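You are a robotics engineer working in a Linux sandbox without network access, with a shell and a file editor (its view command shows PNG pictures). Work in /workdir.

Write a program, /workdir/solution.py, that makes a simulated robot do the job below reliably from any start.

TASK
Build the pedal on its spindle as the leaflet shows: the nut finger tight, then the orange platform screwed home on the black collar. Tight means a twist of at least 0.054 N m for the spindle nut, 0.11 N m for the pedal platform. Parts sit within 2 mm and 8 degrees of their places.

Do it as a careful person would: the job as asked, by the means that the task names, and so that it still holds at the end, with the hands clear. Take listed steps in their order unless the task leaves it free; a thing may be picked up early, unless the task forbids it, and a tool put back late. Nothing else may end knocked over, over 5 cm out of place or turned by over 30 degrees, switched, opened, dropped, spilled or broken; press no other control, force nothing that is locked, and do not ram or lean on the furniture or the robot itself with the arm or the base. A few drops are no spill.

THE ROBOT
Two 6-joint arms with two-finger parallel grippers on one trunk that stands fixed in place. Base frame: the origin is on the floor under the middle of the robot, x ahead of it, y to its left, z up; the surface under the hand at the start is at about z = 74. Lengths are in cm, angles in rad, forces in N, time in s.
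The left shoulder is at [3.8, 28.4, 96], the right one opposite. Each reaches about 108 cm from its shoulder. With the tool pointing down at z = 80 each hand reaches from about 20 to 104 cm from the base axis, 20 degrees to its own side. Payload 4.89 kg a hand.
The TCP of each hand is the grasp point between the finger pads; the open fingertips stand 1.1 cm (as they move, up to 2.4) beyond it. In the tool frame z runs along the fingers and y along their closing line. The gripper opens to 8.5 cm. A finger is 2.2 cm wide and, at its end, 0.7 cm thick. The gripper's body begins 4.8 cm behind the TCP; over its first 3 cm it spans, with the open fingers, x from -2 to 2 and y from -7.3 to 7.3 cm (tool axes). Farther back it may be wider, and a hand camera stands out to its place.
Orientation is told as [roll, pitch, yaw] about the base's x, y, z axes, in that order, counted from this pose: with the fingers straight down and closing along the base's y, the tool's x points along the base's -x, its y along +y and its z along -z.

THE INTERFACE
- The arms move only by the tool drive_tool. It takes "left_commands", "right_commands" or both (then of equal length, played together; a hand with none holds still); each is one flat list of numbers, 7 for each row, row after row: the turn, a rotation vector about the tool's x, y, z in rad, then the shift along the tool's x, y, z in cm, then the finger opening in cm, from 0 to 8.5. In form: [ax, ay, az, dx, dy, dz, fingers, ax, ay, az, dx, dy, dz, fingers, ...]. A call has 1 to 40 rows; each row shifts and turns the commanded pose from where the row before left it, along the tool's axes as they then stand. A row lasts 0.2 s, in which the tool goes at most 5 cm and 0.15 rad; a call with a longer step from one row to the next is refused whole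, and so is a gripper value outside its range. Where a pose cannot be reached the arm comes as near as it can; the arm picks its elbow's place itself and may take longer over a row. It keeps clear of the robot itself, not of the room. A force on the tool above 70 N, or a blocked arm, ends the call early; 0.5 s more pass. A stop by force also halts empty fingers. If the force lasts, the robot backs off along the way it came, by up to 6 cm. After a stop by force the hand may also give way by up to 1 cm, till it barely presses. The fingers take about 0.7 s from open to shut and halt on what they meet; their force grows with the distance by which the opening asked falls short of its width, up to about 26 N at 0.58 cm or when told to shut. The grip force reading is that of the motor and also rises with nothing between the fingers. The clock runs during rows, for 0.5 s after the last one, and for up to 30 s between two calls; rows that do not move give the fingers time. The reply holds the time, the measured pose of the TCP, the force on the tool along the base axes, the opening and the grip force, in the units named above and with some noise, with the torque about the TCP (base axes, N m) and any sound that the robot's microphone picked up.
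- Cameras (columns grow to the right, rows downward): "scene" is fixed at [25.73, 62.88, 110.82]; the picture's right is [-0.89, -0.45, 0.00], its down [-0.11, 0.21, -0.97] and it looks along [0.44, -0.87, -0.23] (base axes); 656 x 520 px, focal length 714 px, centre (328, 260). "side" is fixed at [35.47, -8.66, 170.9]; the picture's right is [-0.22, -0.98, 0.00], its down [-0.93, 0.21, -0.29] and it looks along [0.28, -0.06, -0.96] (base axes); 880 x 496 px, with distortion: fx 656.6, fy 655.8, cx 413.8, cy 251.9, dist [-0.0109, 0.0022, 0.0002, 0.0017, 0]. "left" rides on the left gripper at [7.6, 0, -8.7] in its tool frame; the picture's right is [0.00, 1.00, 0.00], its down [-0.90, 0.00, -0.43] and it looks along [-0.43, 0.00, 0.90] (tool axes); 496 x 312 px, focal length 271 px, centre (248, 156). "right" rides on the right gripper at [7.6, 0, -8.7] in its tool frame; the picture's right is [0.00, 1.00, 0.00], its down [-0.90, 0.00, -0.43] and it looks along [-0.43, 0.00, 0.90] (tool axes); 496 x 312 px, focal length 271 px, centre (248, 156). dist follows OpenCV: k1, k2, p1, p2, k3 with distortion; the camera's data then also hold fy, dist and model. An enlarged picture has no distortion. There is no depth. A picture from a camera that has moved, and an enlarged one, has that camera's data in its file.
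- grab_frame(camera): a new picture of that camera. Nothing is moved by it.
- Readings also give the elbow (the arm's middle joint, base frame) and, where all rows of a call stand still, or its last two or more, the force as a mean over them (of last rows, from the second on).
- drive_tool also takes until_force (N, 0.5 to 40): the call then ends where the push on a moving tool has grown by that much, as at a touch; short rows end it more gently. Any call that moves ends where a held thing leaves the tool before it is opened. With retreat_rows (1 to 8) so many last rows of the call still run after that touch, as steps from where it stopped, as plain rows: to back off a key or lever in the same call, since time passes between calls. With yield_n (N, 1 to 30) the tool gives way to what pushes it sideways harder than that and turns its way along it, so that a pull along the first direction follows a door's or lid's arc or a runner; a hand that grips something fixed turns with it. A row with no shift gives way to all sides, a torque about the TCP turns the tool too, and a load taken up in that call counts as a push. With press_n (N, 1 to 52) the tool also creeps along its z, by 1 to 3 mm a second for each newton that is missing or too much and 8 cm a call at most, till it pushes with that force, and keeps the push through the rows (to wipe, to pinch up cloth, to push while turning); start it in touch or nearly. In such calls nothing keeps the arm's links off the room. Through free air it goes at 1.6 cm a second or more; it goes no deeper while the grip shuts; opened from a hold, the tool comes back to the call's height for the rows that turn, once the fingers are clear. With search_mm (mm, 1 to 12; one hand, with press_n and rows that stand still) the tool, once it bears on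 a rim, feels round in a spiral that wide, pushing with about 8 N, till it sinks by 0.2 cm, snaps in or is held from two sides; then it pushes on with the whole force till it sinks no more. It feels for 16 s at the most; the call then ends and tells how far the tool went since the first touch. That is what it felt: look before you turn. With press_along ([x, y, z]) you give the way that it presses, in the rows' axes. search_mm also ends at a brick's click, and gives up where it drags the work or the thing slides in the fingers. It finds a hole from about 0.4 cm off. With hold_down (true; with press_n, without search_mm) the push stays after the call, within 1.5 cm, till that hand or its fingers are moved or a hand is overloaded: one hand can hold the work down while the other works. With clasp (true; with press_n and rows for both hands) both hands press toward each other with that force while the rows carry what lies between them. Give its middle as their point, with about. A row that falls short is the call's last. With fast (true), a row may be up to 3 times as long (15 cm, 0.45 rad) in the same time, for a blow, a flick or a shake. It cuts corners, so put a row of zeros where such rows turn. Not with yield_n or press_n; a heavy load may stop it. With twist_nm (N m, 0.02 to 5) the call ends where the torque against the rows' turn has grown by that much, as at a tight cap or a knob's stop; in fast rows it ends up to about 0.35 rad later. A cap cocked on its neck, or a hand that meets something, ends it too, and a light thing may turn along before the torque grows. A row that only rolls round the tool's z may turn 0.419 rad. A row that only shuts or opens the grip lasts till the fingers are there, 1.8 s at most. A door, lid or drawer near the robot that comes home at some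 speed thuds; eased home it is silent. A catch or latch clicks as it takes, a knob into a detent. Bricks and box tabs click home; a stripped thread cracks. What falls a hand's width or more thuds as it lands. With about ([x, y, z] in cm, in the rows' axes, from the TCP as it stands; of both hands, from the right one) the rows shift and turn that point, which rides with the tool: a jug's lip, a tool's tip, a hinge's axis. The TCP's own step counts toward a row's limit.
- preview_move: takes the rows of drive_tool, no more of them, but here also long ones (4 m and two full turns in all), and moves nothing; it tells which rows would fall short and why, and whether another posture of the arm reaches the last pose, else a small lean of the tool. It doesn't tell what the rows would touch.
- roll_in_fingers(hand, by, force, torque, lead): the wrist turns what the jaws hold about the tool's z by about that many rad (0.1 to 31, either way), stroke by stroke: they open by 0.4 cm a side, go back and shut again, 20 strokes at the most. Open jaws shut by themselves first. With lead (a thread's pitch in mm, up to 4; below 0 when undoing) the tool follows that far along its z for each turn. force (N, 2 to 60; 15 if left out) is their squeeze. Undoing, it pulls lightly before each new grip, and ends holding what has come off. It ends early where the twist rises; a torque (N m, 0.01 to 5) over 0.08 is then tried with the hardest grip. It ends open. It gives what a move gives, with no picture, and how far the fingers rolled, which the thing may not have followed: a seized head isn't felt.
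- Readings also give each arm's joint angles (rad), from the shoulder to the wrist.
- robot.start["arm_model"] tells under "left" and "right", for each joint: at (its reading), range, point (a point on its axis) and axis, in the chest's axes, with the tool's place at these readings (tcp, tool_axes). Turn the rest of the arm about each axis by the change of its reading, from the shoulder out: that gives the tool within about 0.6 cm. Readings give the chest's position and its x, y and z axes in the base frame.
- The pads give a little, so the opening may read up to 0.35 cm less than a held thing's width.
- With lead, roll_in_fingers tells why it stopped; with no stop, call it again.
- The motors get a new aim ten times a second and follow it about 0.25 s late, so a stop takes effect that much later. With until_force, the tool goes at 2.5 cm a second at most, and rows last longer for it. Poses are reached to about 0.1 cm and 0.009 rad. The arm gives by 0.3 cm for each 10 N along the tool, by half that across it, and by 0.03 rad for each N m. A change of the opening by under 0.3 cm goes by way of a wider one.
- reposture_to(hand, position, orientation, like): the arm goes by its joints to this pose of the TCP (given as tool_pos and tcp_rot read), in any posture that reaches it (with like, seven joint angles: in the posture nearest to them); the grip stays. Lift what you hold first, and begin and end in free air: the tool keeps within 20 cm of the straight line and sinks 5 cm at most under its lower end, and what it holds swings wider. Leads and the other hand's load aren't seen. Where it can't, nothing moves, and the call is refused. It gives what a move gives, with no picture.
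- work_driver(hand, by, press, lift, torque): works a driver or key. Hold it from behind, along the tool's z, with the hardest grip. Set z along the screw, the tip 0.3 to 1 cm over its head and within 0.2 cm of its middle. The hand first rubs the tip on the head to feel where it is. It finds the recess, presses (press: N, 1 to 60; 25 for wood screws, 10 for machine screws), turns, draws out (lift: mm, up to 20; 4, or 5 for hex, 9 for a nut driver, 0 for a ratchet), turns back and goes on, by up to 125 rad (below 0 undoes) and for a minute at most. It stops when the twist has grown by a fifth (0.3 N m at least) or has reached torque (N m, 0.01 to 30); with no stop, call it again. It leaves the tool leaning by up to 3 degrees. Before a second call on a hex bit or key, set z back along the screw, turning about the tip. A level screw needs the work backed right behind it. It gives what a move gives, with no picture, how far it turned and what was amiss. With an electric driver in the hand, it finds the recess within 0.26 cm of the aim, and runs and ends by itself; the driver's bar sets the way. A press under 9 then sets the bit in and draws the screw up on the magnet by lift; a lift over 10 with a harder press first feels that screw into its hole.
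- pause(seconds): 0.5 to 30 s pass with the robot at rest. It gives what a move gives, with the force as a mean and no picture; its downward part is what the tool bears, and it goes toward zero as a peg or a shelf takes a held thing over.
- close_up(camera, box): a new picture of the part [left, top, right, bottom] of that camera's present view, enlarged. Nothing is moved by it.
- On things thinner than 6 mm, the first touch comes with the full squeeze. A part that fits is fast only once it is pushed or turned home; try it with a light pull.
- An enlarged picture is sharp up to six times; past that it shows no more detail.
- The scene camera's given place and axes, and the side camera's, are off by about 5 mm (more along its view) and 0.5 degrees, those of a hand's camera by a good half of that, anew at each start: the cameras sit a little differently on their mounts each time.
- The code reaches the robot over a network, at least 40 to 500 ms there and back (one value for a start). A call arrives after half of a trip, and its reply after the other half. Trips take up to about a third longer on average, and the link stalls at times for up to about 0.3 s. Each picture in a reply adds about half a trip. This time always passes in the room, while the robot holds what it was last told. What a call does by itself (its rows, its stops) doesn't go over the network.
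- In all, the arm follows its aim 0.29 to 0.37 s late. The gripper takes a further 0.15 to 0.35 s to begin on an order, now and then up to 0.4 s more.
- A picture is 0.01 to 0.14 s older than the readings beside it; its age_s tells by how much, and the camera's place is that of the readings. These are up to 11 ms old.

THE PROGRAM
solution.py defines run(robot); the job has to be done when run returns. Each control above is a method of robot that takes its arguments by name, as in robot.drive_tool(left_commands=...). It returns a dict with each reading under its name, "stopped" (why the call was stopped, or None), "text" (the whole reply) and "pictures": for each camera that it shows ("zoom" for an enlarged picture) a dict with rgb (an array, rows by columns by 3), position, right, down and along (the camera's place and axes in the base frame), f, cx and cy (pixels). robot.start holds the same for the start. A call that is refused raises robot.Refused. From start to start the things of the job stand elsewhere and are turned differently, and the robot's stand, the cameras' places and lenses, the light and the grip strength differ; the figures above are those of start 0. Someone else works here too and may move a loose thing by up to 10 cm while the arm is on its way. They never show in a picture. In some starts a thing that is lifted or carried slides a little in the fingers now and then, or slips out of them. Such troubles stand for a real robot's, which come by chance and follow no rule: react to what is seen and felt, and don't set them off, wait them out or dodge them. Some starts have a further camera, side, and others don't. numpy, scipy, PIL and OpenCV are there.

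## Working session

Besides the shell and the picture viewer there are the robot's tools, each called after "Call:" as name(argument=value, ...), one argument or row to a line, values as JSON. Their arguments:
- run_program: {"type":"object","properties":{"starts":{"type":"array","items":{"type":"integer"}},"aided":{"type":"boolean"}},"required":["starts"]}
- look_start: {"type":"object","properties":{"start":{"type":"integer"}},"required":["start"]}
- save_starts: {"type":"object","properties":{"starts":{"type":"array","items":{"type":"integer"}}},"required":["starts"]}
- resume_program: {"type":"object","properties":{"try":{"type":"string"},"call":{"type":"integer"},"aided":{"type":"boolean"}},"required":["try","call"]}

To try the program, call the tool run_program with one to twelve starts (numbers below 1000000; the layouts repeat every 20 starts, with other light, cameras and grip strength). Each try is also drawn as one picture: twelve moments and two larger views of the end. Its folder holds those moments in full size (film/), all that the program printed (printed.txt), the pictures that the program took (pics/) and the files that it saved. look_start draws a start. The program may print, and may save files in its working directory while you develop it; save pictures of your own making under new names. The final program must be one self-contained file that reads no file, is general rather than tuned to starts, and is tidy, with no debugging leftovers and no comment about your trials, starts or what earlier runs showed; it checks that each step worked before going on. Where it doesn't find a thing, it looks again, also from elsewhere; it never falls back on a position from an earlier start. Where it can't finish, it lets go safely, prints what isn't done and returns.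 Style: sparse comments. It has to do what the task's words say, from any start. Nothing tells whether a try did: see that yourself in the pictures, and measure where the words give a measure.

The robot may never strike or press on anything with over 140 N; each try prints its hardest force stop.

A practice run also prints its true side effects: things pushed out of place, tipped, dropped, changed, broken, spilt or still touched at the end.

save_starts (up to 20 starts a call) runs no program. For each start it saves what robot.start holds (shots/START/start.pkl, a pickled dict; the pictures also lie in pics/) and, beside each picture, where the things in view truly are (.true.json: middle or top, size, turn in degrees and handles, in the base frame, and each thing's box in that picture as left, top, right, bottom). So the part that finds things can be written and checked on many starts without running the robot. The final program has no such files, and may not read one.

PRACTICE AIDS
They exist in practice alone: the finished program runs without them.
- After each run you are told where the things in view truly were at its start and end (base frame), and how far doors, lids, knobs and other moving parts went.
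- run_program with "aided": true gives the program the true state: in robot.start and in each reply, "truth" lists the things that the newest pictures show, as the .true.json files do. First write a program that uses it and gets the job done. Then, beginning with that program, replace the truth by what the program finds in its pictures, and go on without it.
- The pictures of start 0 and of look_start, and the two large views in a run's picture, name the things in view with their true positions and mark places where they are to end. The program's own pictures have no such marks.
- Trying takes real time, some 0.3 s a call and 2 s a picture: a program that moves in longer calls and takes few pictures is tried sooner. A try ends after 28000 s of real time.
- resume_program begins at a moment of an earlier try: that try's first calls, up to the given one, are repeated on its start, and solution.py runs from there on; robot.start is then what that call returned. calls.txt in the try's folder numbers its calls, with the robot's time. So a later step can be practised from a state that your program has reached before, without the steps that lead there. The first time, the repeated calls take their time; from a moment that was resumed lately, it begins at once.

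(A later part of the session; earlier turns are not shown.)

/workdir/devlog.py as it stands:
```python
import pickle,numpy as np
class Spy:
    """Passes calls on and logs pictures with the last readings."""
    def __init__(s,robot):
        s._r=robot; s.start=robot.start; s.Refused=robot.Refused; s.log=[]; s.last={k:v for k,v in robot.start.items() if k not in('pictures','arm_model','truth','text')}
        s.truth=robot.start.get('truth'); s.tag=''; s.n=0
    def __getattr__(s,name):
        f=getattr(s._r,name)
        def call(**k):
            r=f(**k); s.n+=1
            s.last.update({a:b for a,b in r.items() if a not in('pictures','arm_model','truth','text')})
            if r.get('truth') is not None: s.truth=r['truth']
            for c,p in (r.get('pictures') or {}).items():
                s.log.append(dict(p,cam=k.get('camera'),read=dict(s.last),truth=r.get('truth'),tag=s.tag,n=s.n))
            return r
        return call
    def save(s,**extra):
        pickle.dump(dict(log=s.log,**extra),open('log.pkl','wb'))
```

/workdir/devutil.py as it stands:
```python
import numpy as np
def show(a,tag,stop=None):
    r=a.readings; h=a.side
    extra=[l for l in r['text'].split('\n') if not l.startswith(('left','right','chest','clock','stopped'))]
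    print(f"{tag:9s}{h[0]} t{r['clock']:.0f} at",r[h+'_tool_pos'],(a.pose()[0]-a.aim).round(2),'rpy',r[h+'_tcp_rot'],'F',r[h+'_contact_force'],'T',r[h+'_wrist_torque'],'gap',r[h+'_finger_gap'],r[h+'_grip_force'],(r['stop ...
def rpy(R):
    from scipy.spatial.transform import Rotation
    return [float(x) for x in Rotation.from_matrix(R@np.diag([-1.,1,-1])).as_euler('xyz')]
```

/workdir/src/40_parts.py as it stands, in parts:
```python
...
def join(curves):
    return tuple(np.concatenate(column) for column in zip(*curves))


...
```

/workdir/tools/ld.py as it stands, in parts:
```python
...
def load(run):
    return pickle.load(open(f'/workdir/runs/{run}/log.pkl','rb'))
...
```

View /workdir/start0/pics/000_scene.png

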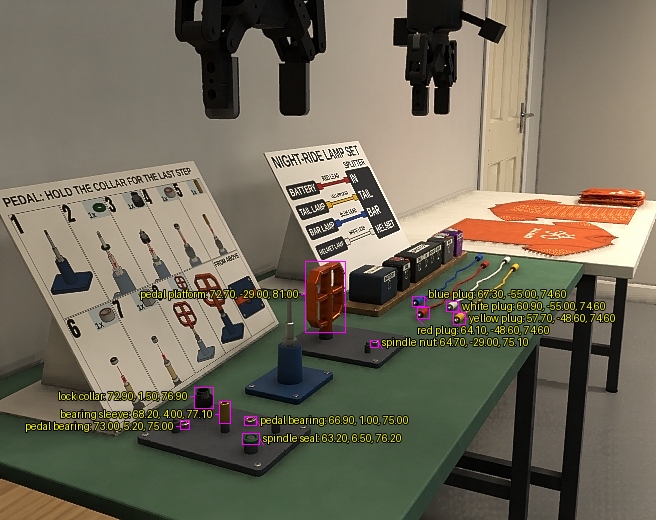

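```bash
cd /workdir; cat runs/010_start0/solution.py; echo ------; cat runs/013_start0/solution.py; echo -----; cat runs/014_start0/solution.py; echo ----; cat runs/012_start11/solution.py
```

```text
import sys,os; sys.path.insert(0,'/workdir')
from base import *
def run(robot):
    b=Bot2(robot); h='right'; T=2.41; b.gap[h]=0
    S=np.array([69.17,-11.97])
    def truth():
        p=b.shot('scene',[245,270,335,350]); t=[(t['name'],t['centre'],t['yaw'],t['tilt']) for t in p['truth'] if 'nut' in t['name']]; print(t); return t
    print(robot.start.keys())
    for by in [2,6,20,31,10]:
        b.r=robot.roll_in_fingers(hand=h,by=by,force=20,torque=.075,lead=1.0); b.show(h,'roll'); print(b.r['right_joint angles']); truth()
    b.save()
------
import sys; sys.path.insert(0,'/workdir')
from prog import *
from devlog import Spy
from devutil import *
def run(robot):
    robot=Spy(robot); rd={k:v for k,v in robot.start.items()}
    L,A=Arm(robot,'left',rd),Arm(robot,'right',rd)
    S=np.array([69.17,-11.98,0]); P=np.array([72.68,-28.98,0])
    def scene(box=(215,235,375,362),names=('platform','collar')):
        r=robot.close_up(camera='scene',box=list(box)); print('   ',[(t['name'],t['centre'],t['yaw'],t['tilt']) for t in r['truth'] if any(n in t['name'] for n in names)])
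    show(L,'start'); show(A,'start')
    A.fingers(3.2); A.move(at_height(A.aim,93)); R=pointing(np.pi/2)
    A.move(at_height(P,92),R); show(A,'above'); print(rd['right_joint angles'])
    A.move(at_height(P,86.1-2.2+2.41),step=1,until_force=6); show(A,'down')
    A.fingers(1.6); show(A,'g1'); A.fingers(0); show(A,'g2'); scene((280,235,440,362)); A.look(at_height(P,84),2)
    A.move(A.aim+[0,0,3],step=.7); show(A,'lift'); 
    z=A.aim[2]-3+(87.6-76)
    A.follow([(at_height(P,z),None,3),(at_height(S,z),None,3)]); show(A,'over'); scene((215,200,375,327))
    # left hand looks
    phi=-.5; H=pointing(phi+np.pi,1.45)
    grip=at_height(S,80.85)-H[:,2]*(2.41-.9)
    L.fingers(5)
    far=at_height(grip-heading(phi)*16,96)
    L.move(at_height(far,100),pointing())
    L.note(robot.reposture_to(hand='left',position=list(far),orientation=rpy(H),like=[.5,.2,0,1.7,.3,-1.57,0])); L.aim,L.aim_axes=L.pose(); show(L,'repost'); print(rd['left_joint angles'])
    L.move(at_height(grip-heading(phi)*10,86),H); show(L,'watch'); L.look(at_height(S,87),4)
    A.move(at_height(S,z-2.2),step=.2,until_force=5); show(A,'enter'); L.look(at_height(S,86),4)
    A.move(at_height(S,z-5.5),step=.3,until_force=5); show(A,'on'); L.look(at_height(S,83),4); scene()
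    robot.save()
-----
import sys; sys.path.insert(0,'/workdir')
from prog import *
from devlog import Spy
from devutil import *
def run(robot):
    robot=Spy(robot); rd={k:v for k,v in robot.start.items()}
    L,A=Arm(robot,'left',rd),Arm(robot,'right',rd); A.opening=0
    S=np.array([69.17,-11.98,0])
    def scene(box=(215,235,375,362),names=('platform','collar')):
        r=robot.close_up(camera='left',box=[124,78,372,234]); print('   ',[(t['name'],t['centre'],t['yaw'],t['tilt']) for t in r['truth'] if any(n in t['name'] for n in names)])
    phi=-.5; H=pointing(phi+np.pi,1.45)
    grip=at_height(S,80.95)-H[:,2]*(2.41-.8)
    L.move(grip-heading(phi)*4,H,step=2); show(L,'near')
    L.move(grip,H,step=.6,until_force=6); show(L,'at')
    L.fingers(2.0); show(L,'g1'); L.fingers(0); show(L,'g2'); scene()
    z=A.aim[2]
    def roll(by,sink,**k):
        n=int(np.ceil(abs(by)/.4)); rows=[[0,0,by/n,0,0,sink/n,A.opening]]*n
        st=A.drive(rows,**k)
        if st: A.aim,A.aim_axes=A.pose()
        else: A.aim=A.aim+A.aim_axes[:,2]*sink; A.aim_axes=A.aim_axes@rot([0,0,by])
        return st
    for i in range(14):
        st=roll(np.pi,.05,twist_nm=.2); z-=.05; show(A,f'turn{i}'); show(L,'  hold'); scene()
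        if st: break
        A.fingers(3.4); A.move(A.aim+[0,0,3.2],settle=False); roll(-np.pi,0); A.move(at_height(S,z),pointing(np.pi/2),step=1.5); A.fingers(0); show(A,' regrip')
    for k in range(3):
        A.note(robot.pause(seconds=.5)); show(A,'pause'); show(L,'  hold')
    robot.save()
----
import sys; sys.path.insert(0,'/workdir')
from prog import *
from devlog import Spy
import time
def run(robot):
    robot=Spy(robot); rd={k:v for k,v in robot.start.items()}
    L,Rr=Arm(robot,'left',rd),Arm(robot,'right',rd)
    print('wall',time.time())
    sight=[]
    for a in(L,Rr): sight+=find_plates(View(a,robot.start['pictures'][a.side]))
    stand=best_plate(sight,'stand'); S=stand.middle
    out={}
    def park(a):
        p=a.aim; a.follow([(at_height(p,max(p[2],100)),None,4),([S[0]-18,S[1]+a.sign*32,104],pointing(),4)])
    park(Rr)
    for a,tray in((L,'small parts'),(Rr,'large parts')):
        views=[]; sg=list(sight); robot.tag='cal'
        mid=S+[0,a.sign*7,0]
        for yaw,pitch,d in[(0,-.35,32),(-1.1,0,29),(0,0,29),(0,.45,31),(1.1,0,29),(.5,-.35,32)]:
            R=pointing(yaw,pitch); st=a.move(viewpoint(mid,R,d),R); v=a.look(); views.append(v); sg+=find_plates(v)
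            print(a.side,yaw,pitch,a.aim.round(1),(a.pose()[0]-a.aim).round(2),st,rd['clock'])
        pl=[best_plate(sg,n,S) for n in('stand',tray)]
        print(calibrate(a,views,pl)); out[a.side]=(a.mount,[(p.name,p.middle,p.yaw) for p in pl])
        a.move(viewpoint(pl[1].middle,pointing(),30),pointing()); robot.tag='tray'; a.look(pl[1].middle,2)
        things=[t for t in robot.truth if any(w in t['name'] for w in(['seal','collar','bearing'] if a is L else ['nut','platform']))]
        for t in things:
            c=np.array(t['centre']); print(t); robot.tag=t['name']
            big='platform' in t['name']
            for yaw in(-.9,0,.9):
                R=pointing(yaw); a.move(viewpoint(c,R,24 if big else 24-(c[2]-75)*1.1+1),R); a.look(c,2 if big else 6)
        park(a)
    print('wall',time.time(),rd['clock'])
    robot.save(cal=out)
```

```bash
cd /workdir; python3 - <<'E'
import json,glob,pickle
for s in range(20):
    st=pickle.load(open(f'shots/{s}/start.pkl','rb'))
    th={}
    for f in glob.glob(f'shots/{s}/pics/*.true.json')+glob.glob(f'shots/{s+20}/pics/*.true.json'):
        for t in json.load(open(f))['things']:
            th[(t['name'],tuple(t['centre']))]=t
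    sl=[t for k,t in th.items() if 'sleeve' in k[0]]
    o=sl[0]['centre'] if sl else [0,0,0]
    out=[]
    for k in sorted(th):
        t=th[k]
        if any(w in t['name'] for w in ['spindle','collar','pedal']):
            out.append(f"{t['name'].split()[-1][:4]} {t['centre'][0]-o[0]:.1f},{t['centre'][1]-o[1]:.1f},{t['centre'][2]:.1f} y{t['yaw']:.0f} t{t['tilt']}")
    print(s,o,'; '.join(out))
E
```

```text
0 [68.2, 4.0, 77.1] coll 4.7,-2.5,76.9 y-95 t0; bear -1.3,-3.0,75.0 y-82 t0; bear 4.8,1.1,75.0 y-80 t0; bear 4.8,1.2,75.0 y-80 t0; plat 4.5,-33.0,81.0 y-90 t0; nut -3.5,-33.1,75.1 y-90 t0; nut -3.5,-33.0,75.1 y-90 t0; seal -5.0,2.5,76.2 y-90 t0
1 [63.2, 14.0, 77.1] coll 4.8,-2.5,76.9 y-91 t0; bear -3.7,-1.9,75.0 y-84 t0; bear 3.7,1.8,75.0 y-85 t0; plat 4.5,-33.0,81.0 y-90 t0; nut -2.6,-34.1,75.1 y-69 t0; seal -5.0,2.5,76.2 y-90 t0
2 [63.2, 4.0, 77.1] coll 4.8,-2.5,76.9 y-90 t0; bear -3.8,-1.7,75.0 y-90 t0; bear 4.8,2.5,76.2 y-87 t0; plat 4.5,-33.0,81.0 y-90 t0; nut -2.6,-29.6,75.1 y-66 t0; seal -5.0,2.5,76.2 y-90 t0
3 [63.2, 14.0, 77.1] coll 4.8,-2.5,76.9 y-90 t0; bear -3.7,-2.0,75.0 y-87 t0; bear -0.8,2.9,75.0 y-92 t0; plat 4.5,-33.0,81.0 y-90 t0; nut -0.4,-32.1,75.1 y-75 t0; seal -5.0,2.5,76.2 y-90 t0
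4 [63.2, 14.0, 77.1] coll 4.8,-2.5,76.9 y-90 t0; bear -3.7,-2.4,75.0 y-80 t0; bear 4.8,2.5,76.2 y-90 t0; plat 4.5,-33.0,81.0 y-90 t0; nut -0.5,-30.8,75.1 y-98 t0; seal -5.0,2.5,76.2 y-90 t0
5 [63.2, 19.0, 77.1] coll 4.8,-2.5,76.9 y-90 t0; bear -4.4,-1.1,75.0 y-94 t0; bear 4.8,2.5,76.2 y-90 t0; plat 4.5,-33.0,81.0 y-90 t0; nut -4.5,-30.9,75.1 y-102 t0; seal -5.0,2.5,76.2 y-90 t0
6 [63.2, 14.0, 77.1] coll 4.8,-2.5,76.9 y-90 t0; bear -5.8,-1.2,75.0 y-91 t0; bear 3.4,2.0,75.0 y-89 t0; bear 3.4,2.1,75.0 y-89 t0; plat 4.5,-33.0,81.0 y-90 t0; nut -3.5,-34.4,75.1 y-99 t0; nut -3.5,-34.3,75.1 y-99 t0; seal -5.0,2.5,76.2 y-90 t0
7 [63.2, 9.0, 77.1] coll 4.8,-2.5,76.9 y-90 t0; bear -5.0,-2.5,76.2 y-90 t0; bear 4.9,1.4,75.0 y-88 t0; plat 4.5,-33.0,81.0 y-90 t0; nut -1.3,-33.8,75.1 y-82 t0; seal -5.0,2.5,76.2 y-90 t0
8 [63.2, 19.0, 77.1] coll 4.8,-2.5,76.9 y-90 t0; bear -4.4,-1.4,75.0 y-93 t0; bear 3.0,2.1,75.0 y-77 t0; bear 3.1,2.1,75.0 y-77 t0; plat 4.5,-33.0,81.0 y-90 t0; nut -3.1,-31.5,75.1 y-102 t0; nut -3.0,-31.4,75.1 y-102 t0; seal -5.0,2.5,76.2 y-90 t0
9 [63.2, 4.0, 77.1] coll 4.8,-2.5,76.9 y-90 t0; bear -3.9,-1.6,75.0 y-96 t0; bear -3.9,-1.5,75.0 y-96 t0; bear 4.1,1.6,75.0 y-89 t0; plat 4.5,-33.0,81.0 y-90 t0; nut -3.9,-31.4,75.1 y-69 t0; seal -5.0,2.5,76.2 y-90 t0
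10 [63.2, 14.0, 77.1] coll 4.8,-2.5,76.9 y-90 t0; bear -4.4,-1.2,75.0 y-92 t0; bear 4.9,1.3,75.0 y-81 t0; plat 4.5,-33.0,81.0 y-90 t0; nut -2.8,-32.1,75.1 y-92 t0; seal -5.0,2.5,76.2 y-90 t0
11 [68.2, 9.0, 77.1] coll 3.4,3.7,75.9 y-175 t90; bear -5.1,-1.0,75.0 y-90 t0; bear 0.2,-2.9,75.0 y-99 t0; plat 4.5,-33.0,81.0 y-90 t0; nut -0.5,-35.7,75.1 y-97 t0; seal -5.0,2.5,76.2 y-90 t0
12 [73.2, 19.0, 77.1] coll 4.8,-2.5,76.9 y-90 t0; bear -1.1,2.8,75.0 y-86 t0; bear 3.1,2.5,75.0 y-84 t0; plat 4.5,-33.0,81.0 y-90 t0; nut -0.5,-31.9,75.1 y-81 t0; seal -5.0,2.5,76.2 y-90 t0
13 [63.2, 14.0, 77.1] coll 4.8,-2.5,76.9 y-90 t0; bear -5.0,-2.5,76.2 y-90 t0; bear 0.7,3.0,75.0 y-85 t0; plat 4.5,-33.0,81.0 y-90 t0; nut -3.3,-34.9,75.1 y-91 t0; seal -5.0,2.5,76.2 y-90 t0
14 [63.2, 14.0, 77.1] coll 4.8,-2.5,76.9 y-90 t0; bear -5.0,-2.5,76.2 y-90 t0; bear 5.0,1.2,75.4 y-166 t90; plat 4.5,-33.0,81.0 y-90 t0; nut -0.8,-34.6,75.1 y-108 t0; seal -5.0,2.5,76.2 y-90 t0
15 [63.2, 14.0, 77.1] coll 6.3,1.7,75.7 y60 t180; bear -5.0,-1.3,75.0 y-84 t0; bear 4.8,2.6,76.2 y-92 t0; plat 4.5,-33.0,81.0 y-90 t0; nut -1.7,-34.9,75.1 y-98 t0; seal -5.0,2.5,76.2 y-90 t0
16 [63.2, 14.0, 77.1] coll 4.8,-2.5,76.9 y-90 t0; bear -5.0,-2.5,76.2 y-90 t0; bear 4.0,1.7,75.0 y-85 t0; plat 4.5,-33.0,81.0 y-90 t0; nut 0.4,-33.5,75.1 y-90 t0; seal -5.0,2.5,76.2 y-90 t0
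17 [68.2, 24.0, 77.1] coll 4.8,-2.5,76.9 y-90 t0; bear -5.0,-1.0,75.0 y-104 t0; bear 3.3,1.3,75.0 y-94 t0; plat 4.5,-33.0,81.0 y-90 t0; nut -1.9,-30.6,75.1 y-68 t0; seal -5.0,2.5,76.2 y-90 t0
18 [63.2, 14.0, 77.1] coll 4.8,-2.5,76.9 y-90 t0; bear -4.8,-1.1,75.0 y-87 t0; bear 3.9,2.0,75.5 y-65 t58; plat 4.5,-33.0,81.0 y-90 t0; nut 0.9,-28.9,75.1 y-86 t0; seal -5.0,2.5,76.2 y-90 t0
19 [63.2, 19.0, 77.1] coll 4.8,-2.5,76.9 y-90 t0; bear -5.0,-2.5,76.2 y-90 t0; bear 3.5,1.7,75.0 y-93 t0; plat 4.5,-33.0,81.0 y-90 t0; nut -2.1,-33.5,75.1 y-84 t0; seal -5.0,2.5,76.2 y-90 t0
```

```bash
cd /workdir; python3 - <<'E'
import pickle
D=pickle.load(open('runs/012_start14/log.pkl','rb'))
for p in D['log'][5:12]: print(p['cam'],p['tag'],p['rgb'].shape,p['f'],p['cx'],p['cy'],p['read']['left_finger_gap'],p['read']['left_grip_force'])
print(D['cal'])
print(D['log'][7]['read'].keys())
E
cat runs/009_start0/solution.py; cat runs/009_start0/printed.txt | cut -c1-260 | tail -40; cat runs/010_start0/printed.txt | cut -c1-420
```

```text
left cal (312, 496, 3) 271.0 248.0 156.0 8.52 0.1
left tray (312, 496, 3) 542.1 250.0 158.0 8.52 0.1
left spindle seal (312, 496, 3) 1626.2 248.0 150.0 8.52 0.1
left spindle seal (312, 496, 3) 1619.7 251.0 156.0 8.52 0.1
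left spindle seal (312, 496, 3) 1626.2 248.0 156.0 8.52 0.0
left lock collar (312, 496, 3) 1626.2 236.0 144.0 8.52 0.0
left lock collar (312, 496, 3) 1619.7 245.0 156.0 8.52 0.0
{'left': (array([-3.62122019e-03,  3.96644704e-04,  4.77556514e-04,  5.72877641e-02,
       -6.71436215e-02,  2.10031748e-01,  1.71259514e-04]), [('stand', array([64.15829653, -1.97960216, 74.85113498]), np.float64(-0.0010329248920104648)), ('small parts', array([63.17098621, 14.01805992, 74.85113498]), np.float64(-0.0005842282653223344))]), 'right': (array([ 0.00089154, -0.00438687,  0.00485588, -0.1359583 ,  0.30384839,
        0.3689944 , -0.00218081]), [('stand', array([64.23401709, -2.01154977, 74.9423611 ]), np.float64(-0.006477139457792681)), ('large parts', array([ 64.13019084, -19.00187481,  74.9423611 ]), np.float64(-0.00573451367266046))])}
dict_keys(['stopped', 'clock', 'left_tool_pos', 'left_tcp_rot', 'left_contact_force', 'left_wrist_torque', 'left_finger_gap', 'left_grip_force', 'left_joint angles', 'left_elbow', 'right_tool_pos', 'right_tcp_rot', 'right_contact_force', 'right_wrist_torque', 'right_finger_gap', 'right_grip_force', 'right_joint angles', 'right_elbow', 'chest position', 'chest axes', "right joints allow a turn about the tool's z of", "left joints allow a turn about the tool's z of", 'taken', '2.00 times; it has an f, cx and cy of its own', '6.00 times; it has an f, cx and cy of its own'])
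import sys,os; sys.path.insert(0,'/workdir')
from base import *
def run(robot):
    b=Bot2(robot); h='left'; T=2.41
    S=np.array([69.17,-11.97])
    def truth(cam='side'):
        p=b.shot(cam); t=[(t['name'],t['centre'],t['yaw'],t['tilt']) for t in p['truth'] if 'plug' not in t['name'] and 'leaf' not in t['name']]; print(t); return t
    b.go('right',[55,-45,110],down(0))
    for name,xy,z0,od,up,yaw,seat in [('seal',[63.19,6.5],76,1.8,-.25,0,80.35),('collar',[72.93,1.5],76,2.2,.25,0,80.75),('bearing',[66.9,1.01],74.8,1.3,.08,0,82.6),('sleeve',[68.19,4.0],76,1.,1.,0,83.1),('bearing',None,74.8,1.3,.08,1.57,85.3),('nut',[64.66,-28.98],74.8,1.0,.2,0,86.5)]:
        print('=====',name)
        t=truth('scene')
        if xy is None: xy=[q[1][:2] for q in t if q[0]=='pedal bearing' and q[1][2]<77][0]
        if name=='nut':
            b.go(h,[55,20,105]); h='right'; yaw=1.57
        R=down(yaw)
        b.go(h,[*xy,92],R,gap=od+.9); b.go(h,[*xy,z0+T+2],R)
        b.fine(h,[*xy,z0+up+T],n=2); zoom(b,h,[*xy,z0],4)
        b.grip(h,od-.25); b.grip(h,0); up=b.pose(h)[0][2]-T-z0
        b.go(h,[*xy,z0+up+T+3],step=1); b.go(h,[*xy,91]); 
        b.go(h,[*S,90.5],down(0)); b.fine(h,[*S,86.65+.3+T+up],n=2); zoom(b,h,[*S,86.9],6)
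        r=b.go(h,[*S,seat-.6+T+up],step=.2,until_force=8,tag='ins'); b.wait(h); print('   bottom',b.pose(h)[0][2]-T-up)
        zoom(b,h,[*S,seat],6)
        if name=='nut': break
        b.grip(h,od+.8); b.go(h,[*S,91],step=2)
    zoom(b,'scene',[*S,84],6); truth('scene')
    b.save()
go      l t110 at [ 69.19 -11.84  91.01] [0.02 0.13 0.01] rpy [0.0, -0.002, 0.002] F [0.8, -0.9, -0.4] T [0.03, -0.02, -0.03] gap 1.89 0.1  []
===== bearing
[('spindle seal', [69.2, -12.0, 80.6], -87.0, 0), ('lock collar', [69.2, -12.0, 81.7], -99.0, 0), ('pedal bearing', [69.2, -12.0, 82.9], -84.0, 0), ('pedal bearing', [73.0, 5.2, 75.0], -80.0, 0), ('bearing sleeve', [69.2, -11.9, 84.3], -93.0, 0), ('spindle nut
go      l t113 at [72.89  5.29 92.09] [-0.11  0.09  0.09] rpy [0.0, 0.005, 1.573] F [0.8, 0.7, -0.8] T [-0.04, 0.0, 0.04] gap 2.22 0.1  []
go      l t115 at [72.99  5.45 79.17] [-0.01  0.25 -0.04] rpy [0.002, 0.003, 1.571] F [-0.3, 0.8, 0.0] T [-0.01, 0.0, 0.0] gap 2.22 0.1  []
go      l t116 at [73.02  5.34 77.25] [ 0.02  0.14 -0.04] rpy [0.0, 0.003, 1.571] F [0.0, 0.1, 0.1] T [0.03, -0.01, -0.02] gap 2.22 0.1  []
trim    l t116 at [72.98  5.22 77.27] [-0.01  0.12 -0.05] rpy [0.0, 0.003, 1.571] F [-0.5, -0.2, -0.5] T [0.0, 0.01, -0.02] gap 2.22 0.0  []
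grip    l t118 at [72.98  5.22 77.27]  rpy [0.0, 0.003, 1.571] F [0.09, -0.1, 0.04] T [0.01, -0.02, -0.03] gap 1.29 8.6  []
grip    l t120 at [72.97  5.22 77.27]  rpy [0.0, 0.003, 1.571] F [0.17, -0.2, 0.19] T [-0.01, 0.03, 0.01] gap 1.29 23.7  []
go      l t121 at [73.04  5.15 80.27] [ 0.04 -0.05  0.  ] rpy [0.0, 0.003, 1.571] F [-0.2, -0.2, 0.5] T [0.04, 0.02, -0.02] gap 1.29 22.9  []
go      l t122 at [73.02  5.3  91.08] [0.02 0.1  0.08] rpy [0.0, 0.003, 1.571] F [-0.9, -0.4, 0.4] T [0.03, -0.01, 0.0] gap 1.29 23.3  []
go      l t125 at [ 69.25 -11.88  90.45] [ 0.08  0.09 -0.05] rpy [0.002, 0.0, 0.003] F [0.4, 0.0, 0.4] T [0.01, 0.01, -0.02] gap 1.29 23.5  []
go      l t126 at [ 69.17 -11.91  89.33] [ 0.    0.06 -0.09] rpy [0.002, 0.0, 0.005] F [0.7, 0.7, 0.2] T [0.01, 0.02, -0.02] gap 1.29 23.0  []
trim    l t127 at [ 69.25 -11.98  89.43] [ 0.08  0.03 -0.05] rpy [0.002, 0.0, 0.005] F [0.4, 0.5, -0.1] T [0.02, -0.04, 0.01] gap 1.29 23.8  []
trim    l t128 at [ 69.14 -12.02  89.42] [ 0.03 -0.06  0.01] rpy [0.002, 0.0, 0.005] F [-0.5, -0.5, -0.1] T [-0.03, 0.03, -0.01] gap 1.29 23.6  []
ins     l t131 at [ 69.24 -12.01  87.83] [ 0.07 -0.04  0.66] rpy [0.002, 0.0, 0.005] F [0.1, 0.1, 1.3] T [-0.04, -0.01, 0.04] gap 1.29 23.8 stopped in row 12 (left hand): the force on the tool changed by as much as was asked; the commanded pose now lies on the
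pause   l t133 at [ 69.24 -12.01  87.83]  rpy [0.002, 0.0, 0.005] F [0.08, 0.04, 0.78] T [-0.04, 0.03, 0.0] gap 1.29 23.4  []
   bottom 85.36
grip    l t135 at [ 69.24 -12.01  87.83]  rpy [0.002, 0.0, -0.003] F [0.04, 0.09, 0.03] T [-0.04, 0.01, -0.02] gap 2.07 0.0  []
go      l t136 at [ 69.15 -12.06  91.05] [-0.02 -0.09  0.05] rpy [0.002, 0.0, -0.003] F [-0.5, -0.1, -0.4] T [-0.01, 0.0, -0.03] gap 2.07 0.1  []
===== nut
[('spindle seal', [69.2, -12.0, 80.6], -87.0, 0), ('lock collar', [69.2, -12.0, 81.7], -99.0, 0), ('pedal bearing', [69.2, -12.0, 82.9], -84.0, 0), ('pedal bearing', [69.2, -12.0, 85.6], -169.0, 0), ('bearing sleeve', [69.2, -11.9, 84.3], -93.0, 0), ('spindle 
go      l t138 at [ 55.06  20.09 104.91] [ 0.06  0.09 -0.09] rpy [-0.002, -0.002, -0.003] F [0.0, -0.9, 0.7] T [-0.01, -0.01, 0.0] gap 2.07 0.0  []
go      r t142 at [ 64.81 -28.83  92.12] [0.15 0.15 0.12] rpy [-0.004, 0.003, 1.573] F [-0.2, -0.4, -0.5] T [-0.01, 0.01, -0.01] gap 1.91 0.1  []
go      r t143 at [ 64.74 -28.79  79.26] [0.08 0.19 0.05] rpy [-0.003, 0.002, 1.569] F [0.1, 0.5, 0.5] T [0.02, -0.02, 0.02] gap 1.91 0.1  []
go      r t144 at [ 64.81 -28.94  77.42] [0.15 0.04 0.01] rpy [-0.003, 0.002, 1.569] F [0.2, -0.1, -0.2] T [0.04, -0.01, 0.01] gap 1.91 0.0  []
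trim    r t145 at [ 64.67 -28.9   77.44] [0.12 0.11 0.04] rpy [-0.003, 0.002, 1.569] F [-0.5, -0.3, 0.2] T [0.03, -0.02, -0.01] gap 1.91 0.1  []
trim    r t146 at [ 64.67 -28.91  77.44] [0.02 0.13 0.05] rpy [-0.003, 0.002, 1.569] F [-0.7, 0.5, -0.3] T [0.01, 0.02, 0.02] gap 1.91 0.1  []
grip    r t147 at [ 64.58 -28.95  77.45]  rpy [-0.003, 0.002, 1.569] F [0.08, 0.06, 0.05] T [-0.03, -0.04, -0.02] gap 1.17 13.2  []
grip    r t148 at [ 64.58 -28.95  77.45]  rpy [-0.003, 0.002, 1.569] F [0.0, 0.01, -0.3] T [0.02, -0.01, -0.02] gap 1.17 23.3  []
go      r t150 at [ 64.65 -29.04  80.43] [-0.01 -0.06 -0.02] rpy [-0.003, 0.002, 1.569] F [-0.3, -0.7, -0.1] T [-0.02, 0.02, 0.01] gap 1.17 23.0  []
go      r t151 at [ 64.7  -28.89  91.1 ] [0.04 0.09 0.1 ] rpy [-0.003, 0.002, 1.569] F [0.3, 0.4, 0.9] T [-0.01, 0.01, -0.01] gap 1.17 22.8  []
go      r t154 at [ 69.12 -11.98  90.38] [-0.05 -0.01 -0.12] rpy [0.004, -0.002, 0.004] F [0.2, 0.1, -0.3] T [0.0, 0.01, 0.01] gap 1.01 25.5  []
go      r t155 at [ 69.12 -12.02  89.54] [-0.05 -0.05 -0.06] rpy [0.004, -0.002, 0.005] F [1.1, 0.7, 0.5] T [0.01, -0.03, -0.03] gap 1.01 25.7  []
trim    r t156 at [ 69.13 -12.02  89.55] [-0.08 -0.08 -0.09] rpy [0.004, -0.002, 0.005] F [0.8, 0.7, 0.3] T [0.02, -0.03, 0.0] gap 1.01 25.6  []
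trim    r t157 at [ 69.15 -11.88  89.63] [-0.05  0.06 -0.01] rpy [0.004, -0.002, 0.005] F [-0.5, 0.6, -0.4] T [0.01, 0.01, 0.0] gap 1.01 26.0  []
ins     r t158 at [ 69.16 -11.98  89.24] [-0.01 -0.01  0.69] rpy [0.004, -0.002, 0.005] F [0.1, -0.4, 1.2] T [0.0, 0.0, 0.0] gap 1.02 25.8 stopped in row 5 (right hand): the force on the tool changed by as much as was asked; the commanded pose now lies on the 
pause   r t160 at [ 69.16 -11.97  89.24]  rpy [0.0, -0.003, 0.005] F [1.15, -2.11, 0.08] T [-0.08, -0.05, 0.02] gap 0.98 25.8  []
   bottom 86.58999999999999
[('spindle seal', [69.2, -12.0, 80.6], -87.0, 0), ('lock collar', [69.2, -12.0, 81.7], -99.0, 0), ('pedal bearing', [69.2, -12.0, 82.9], -84.0, 0), ('pedal bearing', [69.2, -12.0, 85.6], -169.0, 0), ('bearing sleeve', [69.2, -11.9, 84.3], -93.0, 0), ('spindle 
dict_keys(['stopped', 'text', 'clock', 'left_tool_pos', 'left_tcp_rot', 'left_contact_force', 'left_mean force', 'left_wrist_torque', 'left_finger_gap', 'left_grip_force', 'left_joint angles', 'left_elbow', 'right_tool_pos', 'right_tcp_rot', 'right_contact_force', 'right_mean force', 'right_wrist_torque', 'right_finger_gap', 'right_grip_force', 'right_joint angles', 'right_elbow', 'chest position', 'chest axes', 'tru
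roll    r t168 at [ 69.17 -11.83  89.19]  rpy [0.0, 0.0, -2.002] F [0.34, -0.37, -0.01] T [0.01, -0.01, 0.02] gap 1.73 0.1  ['fingers rolled: 2.007', 'strokes: 2']
[0.253, 0.595, 0.0, 1.449, 2.042, 1.571, 2.255]
[('spindle nut', [69.2, -12.0, 86.8], 36.0, 0)]
roll    r t196 at [ 69.19 -11.94  89.15]  rpy [0.002, -0.004, -1.721] F [-0.22, 0.12, -0.1] T [-0.02, 0.02, -0.02] gap 1.64 0.1  ['fingers rolled: 6.004', 'strokes: 3']
[0.253, 0.593, 0.0, 1.45, 2.046, 1.574, 1.972]
[('spindle nut', [69.2, -12.0, 86.7], 52.0, 0)]
roll    r t257 at [ 69.23 -11.95  88.88]  rpy [0.002, -0.002, -2.423] F [-0.12, 0.11, -0.04] T [-0.01, 0.02, -0.01] gap 1.64 0.1  ['fingers rolled: 16.406', 'strokes: 6']
[0.251, 0.599, 0.0, 1.45, 2.047, 1.573, 2.674]
[('spindle nut', [69.2, -12.0, 86.4], -168.0, 0)]
roll    r t322 at [ 69.16 -11.98  88.59]  rpy [-0.003, -0.01, 0.098] F [-0.14, 0.01, 0.04] T [-0.03, -0.01, 0.02] gap 1.64 0.0 the twist at the wrist rose to the torque asked for ['fingers rolled: 12.968', 'strokes: 7']
[0.253, 0.597, 0.0, 1.464, 2.07, 1.576, 0.155]
[('spindle nut', [69.2, -12.0, 86.2], 155.0, 0)]
roll    r t334 at [ 69.15 -11.98  88.58]  rpy [-0.003, -0.009, 0.019] F [-0.03, -0.06, -0.06] T [-0.05, 0.03, 0.01] gap 1.64 0.0 the twist at the wrist rose to the torque asked for ['fingers rolled: 0.017', 'strokes: 2']
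[0.253, 0.597, 0.0, 1.464, 2.07, 1.576, 0.234]
[('spindle nut', [69.2, -12.0, 86.2], 155.0, 0)]
```

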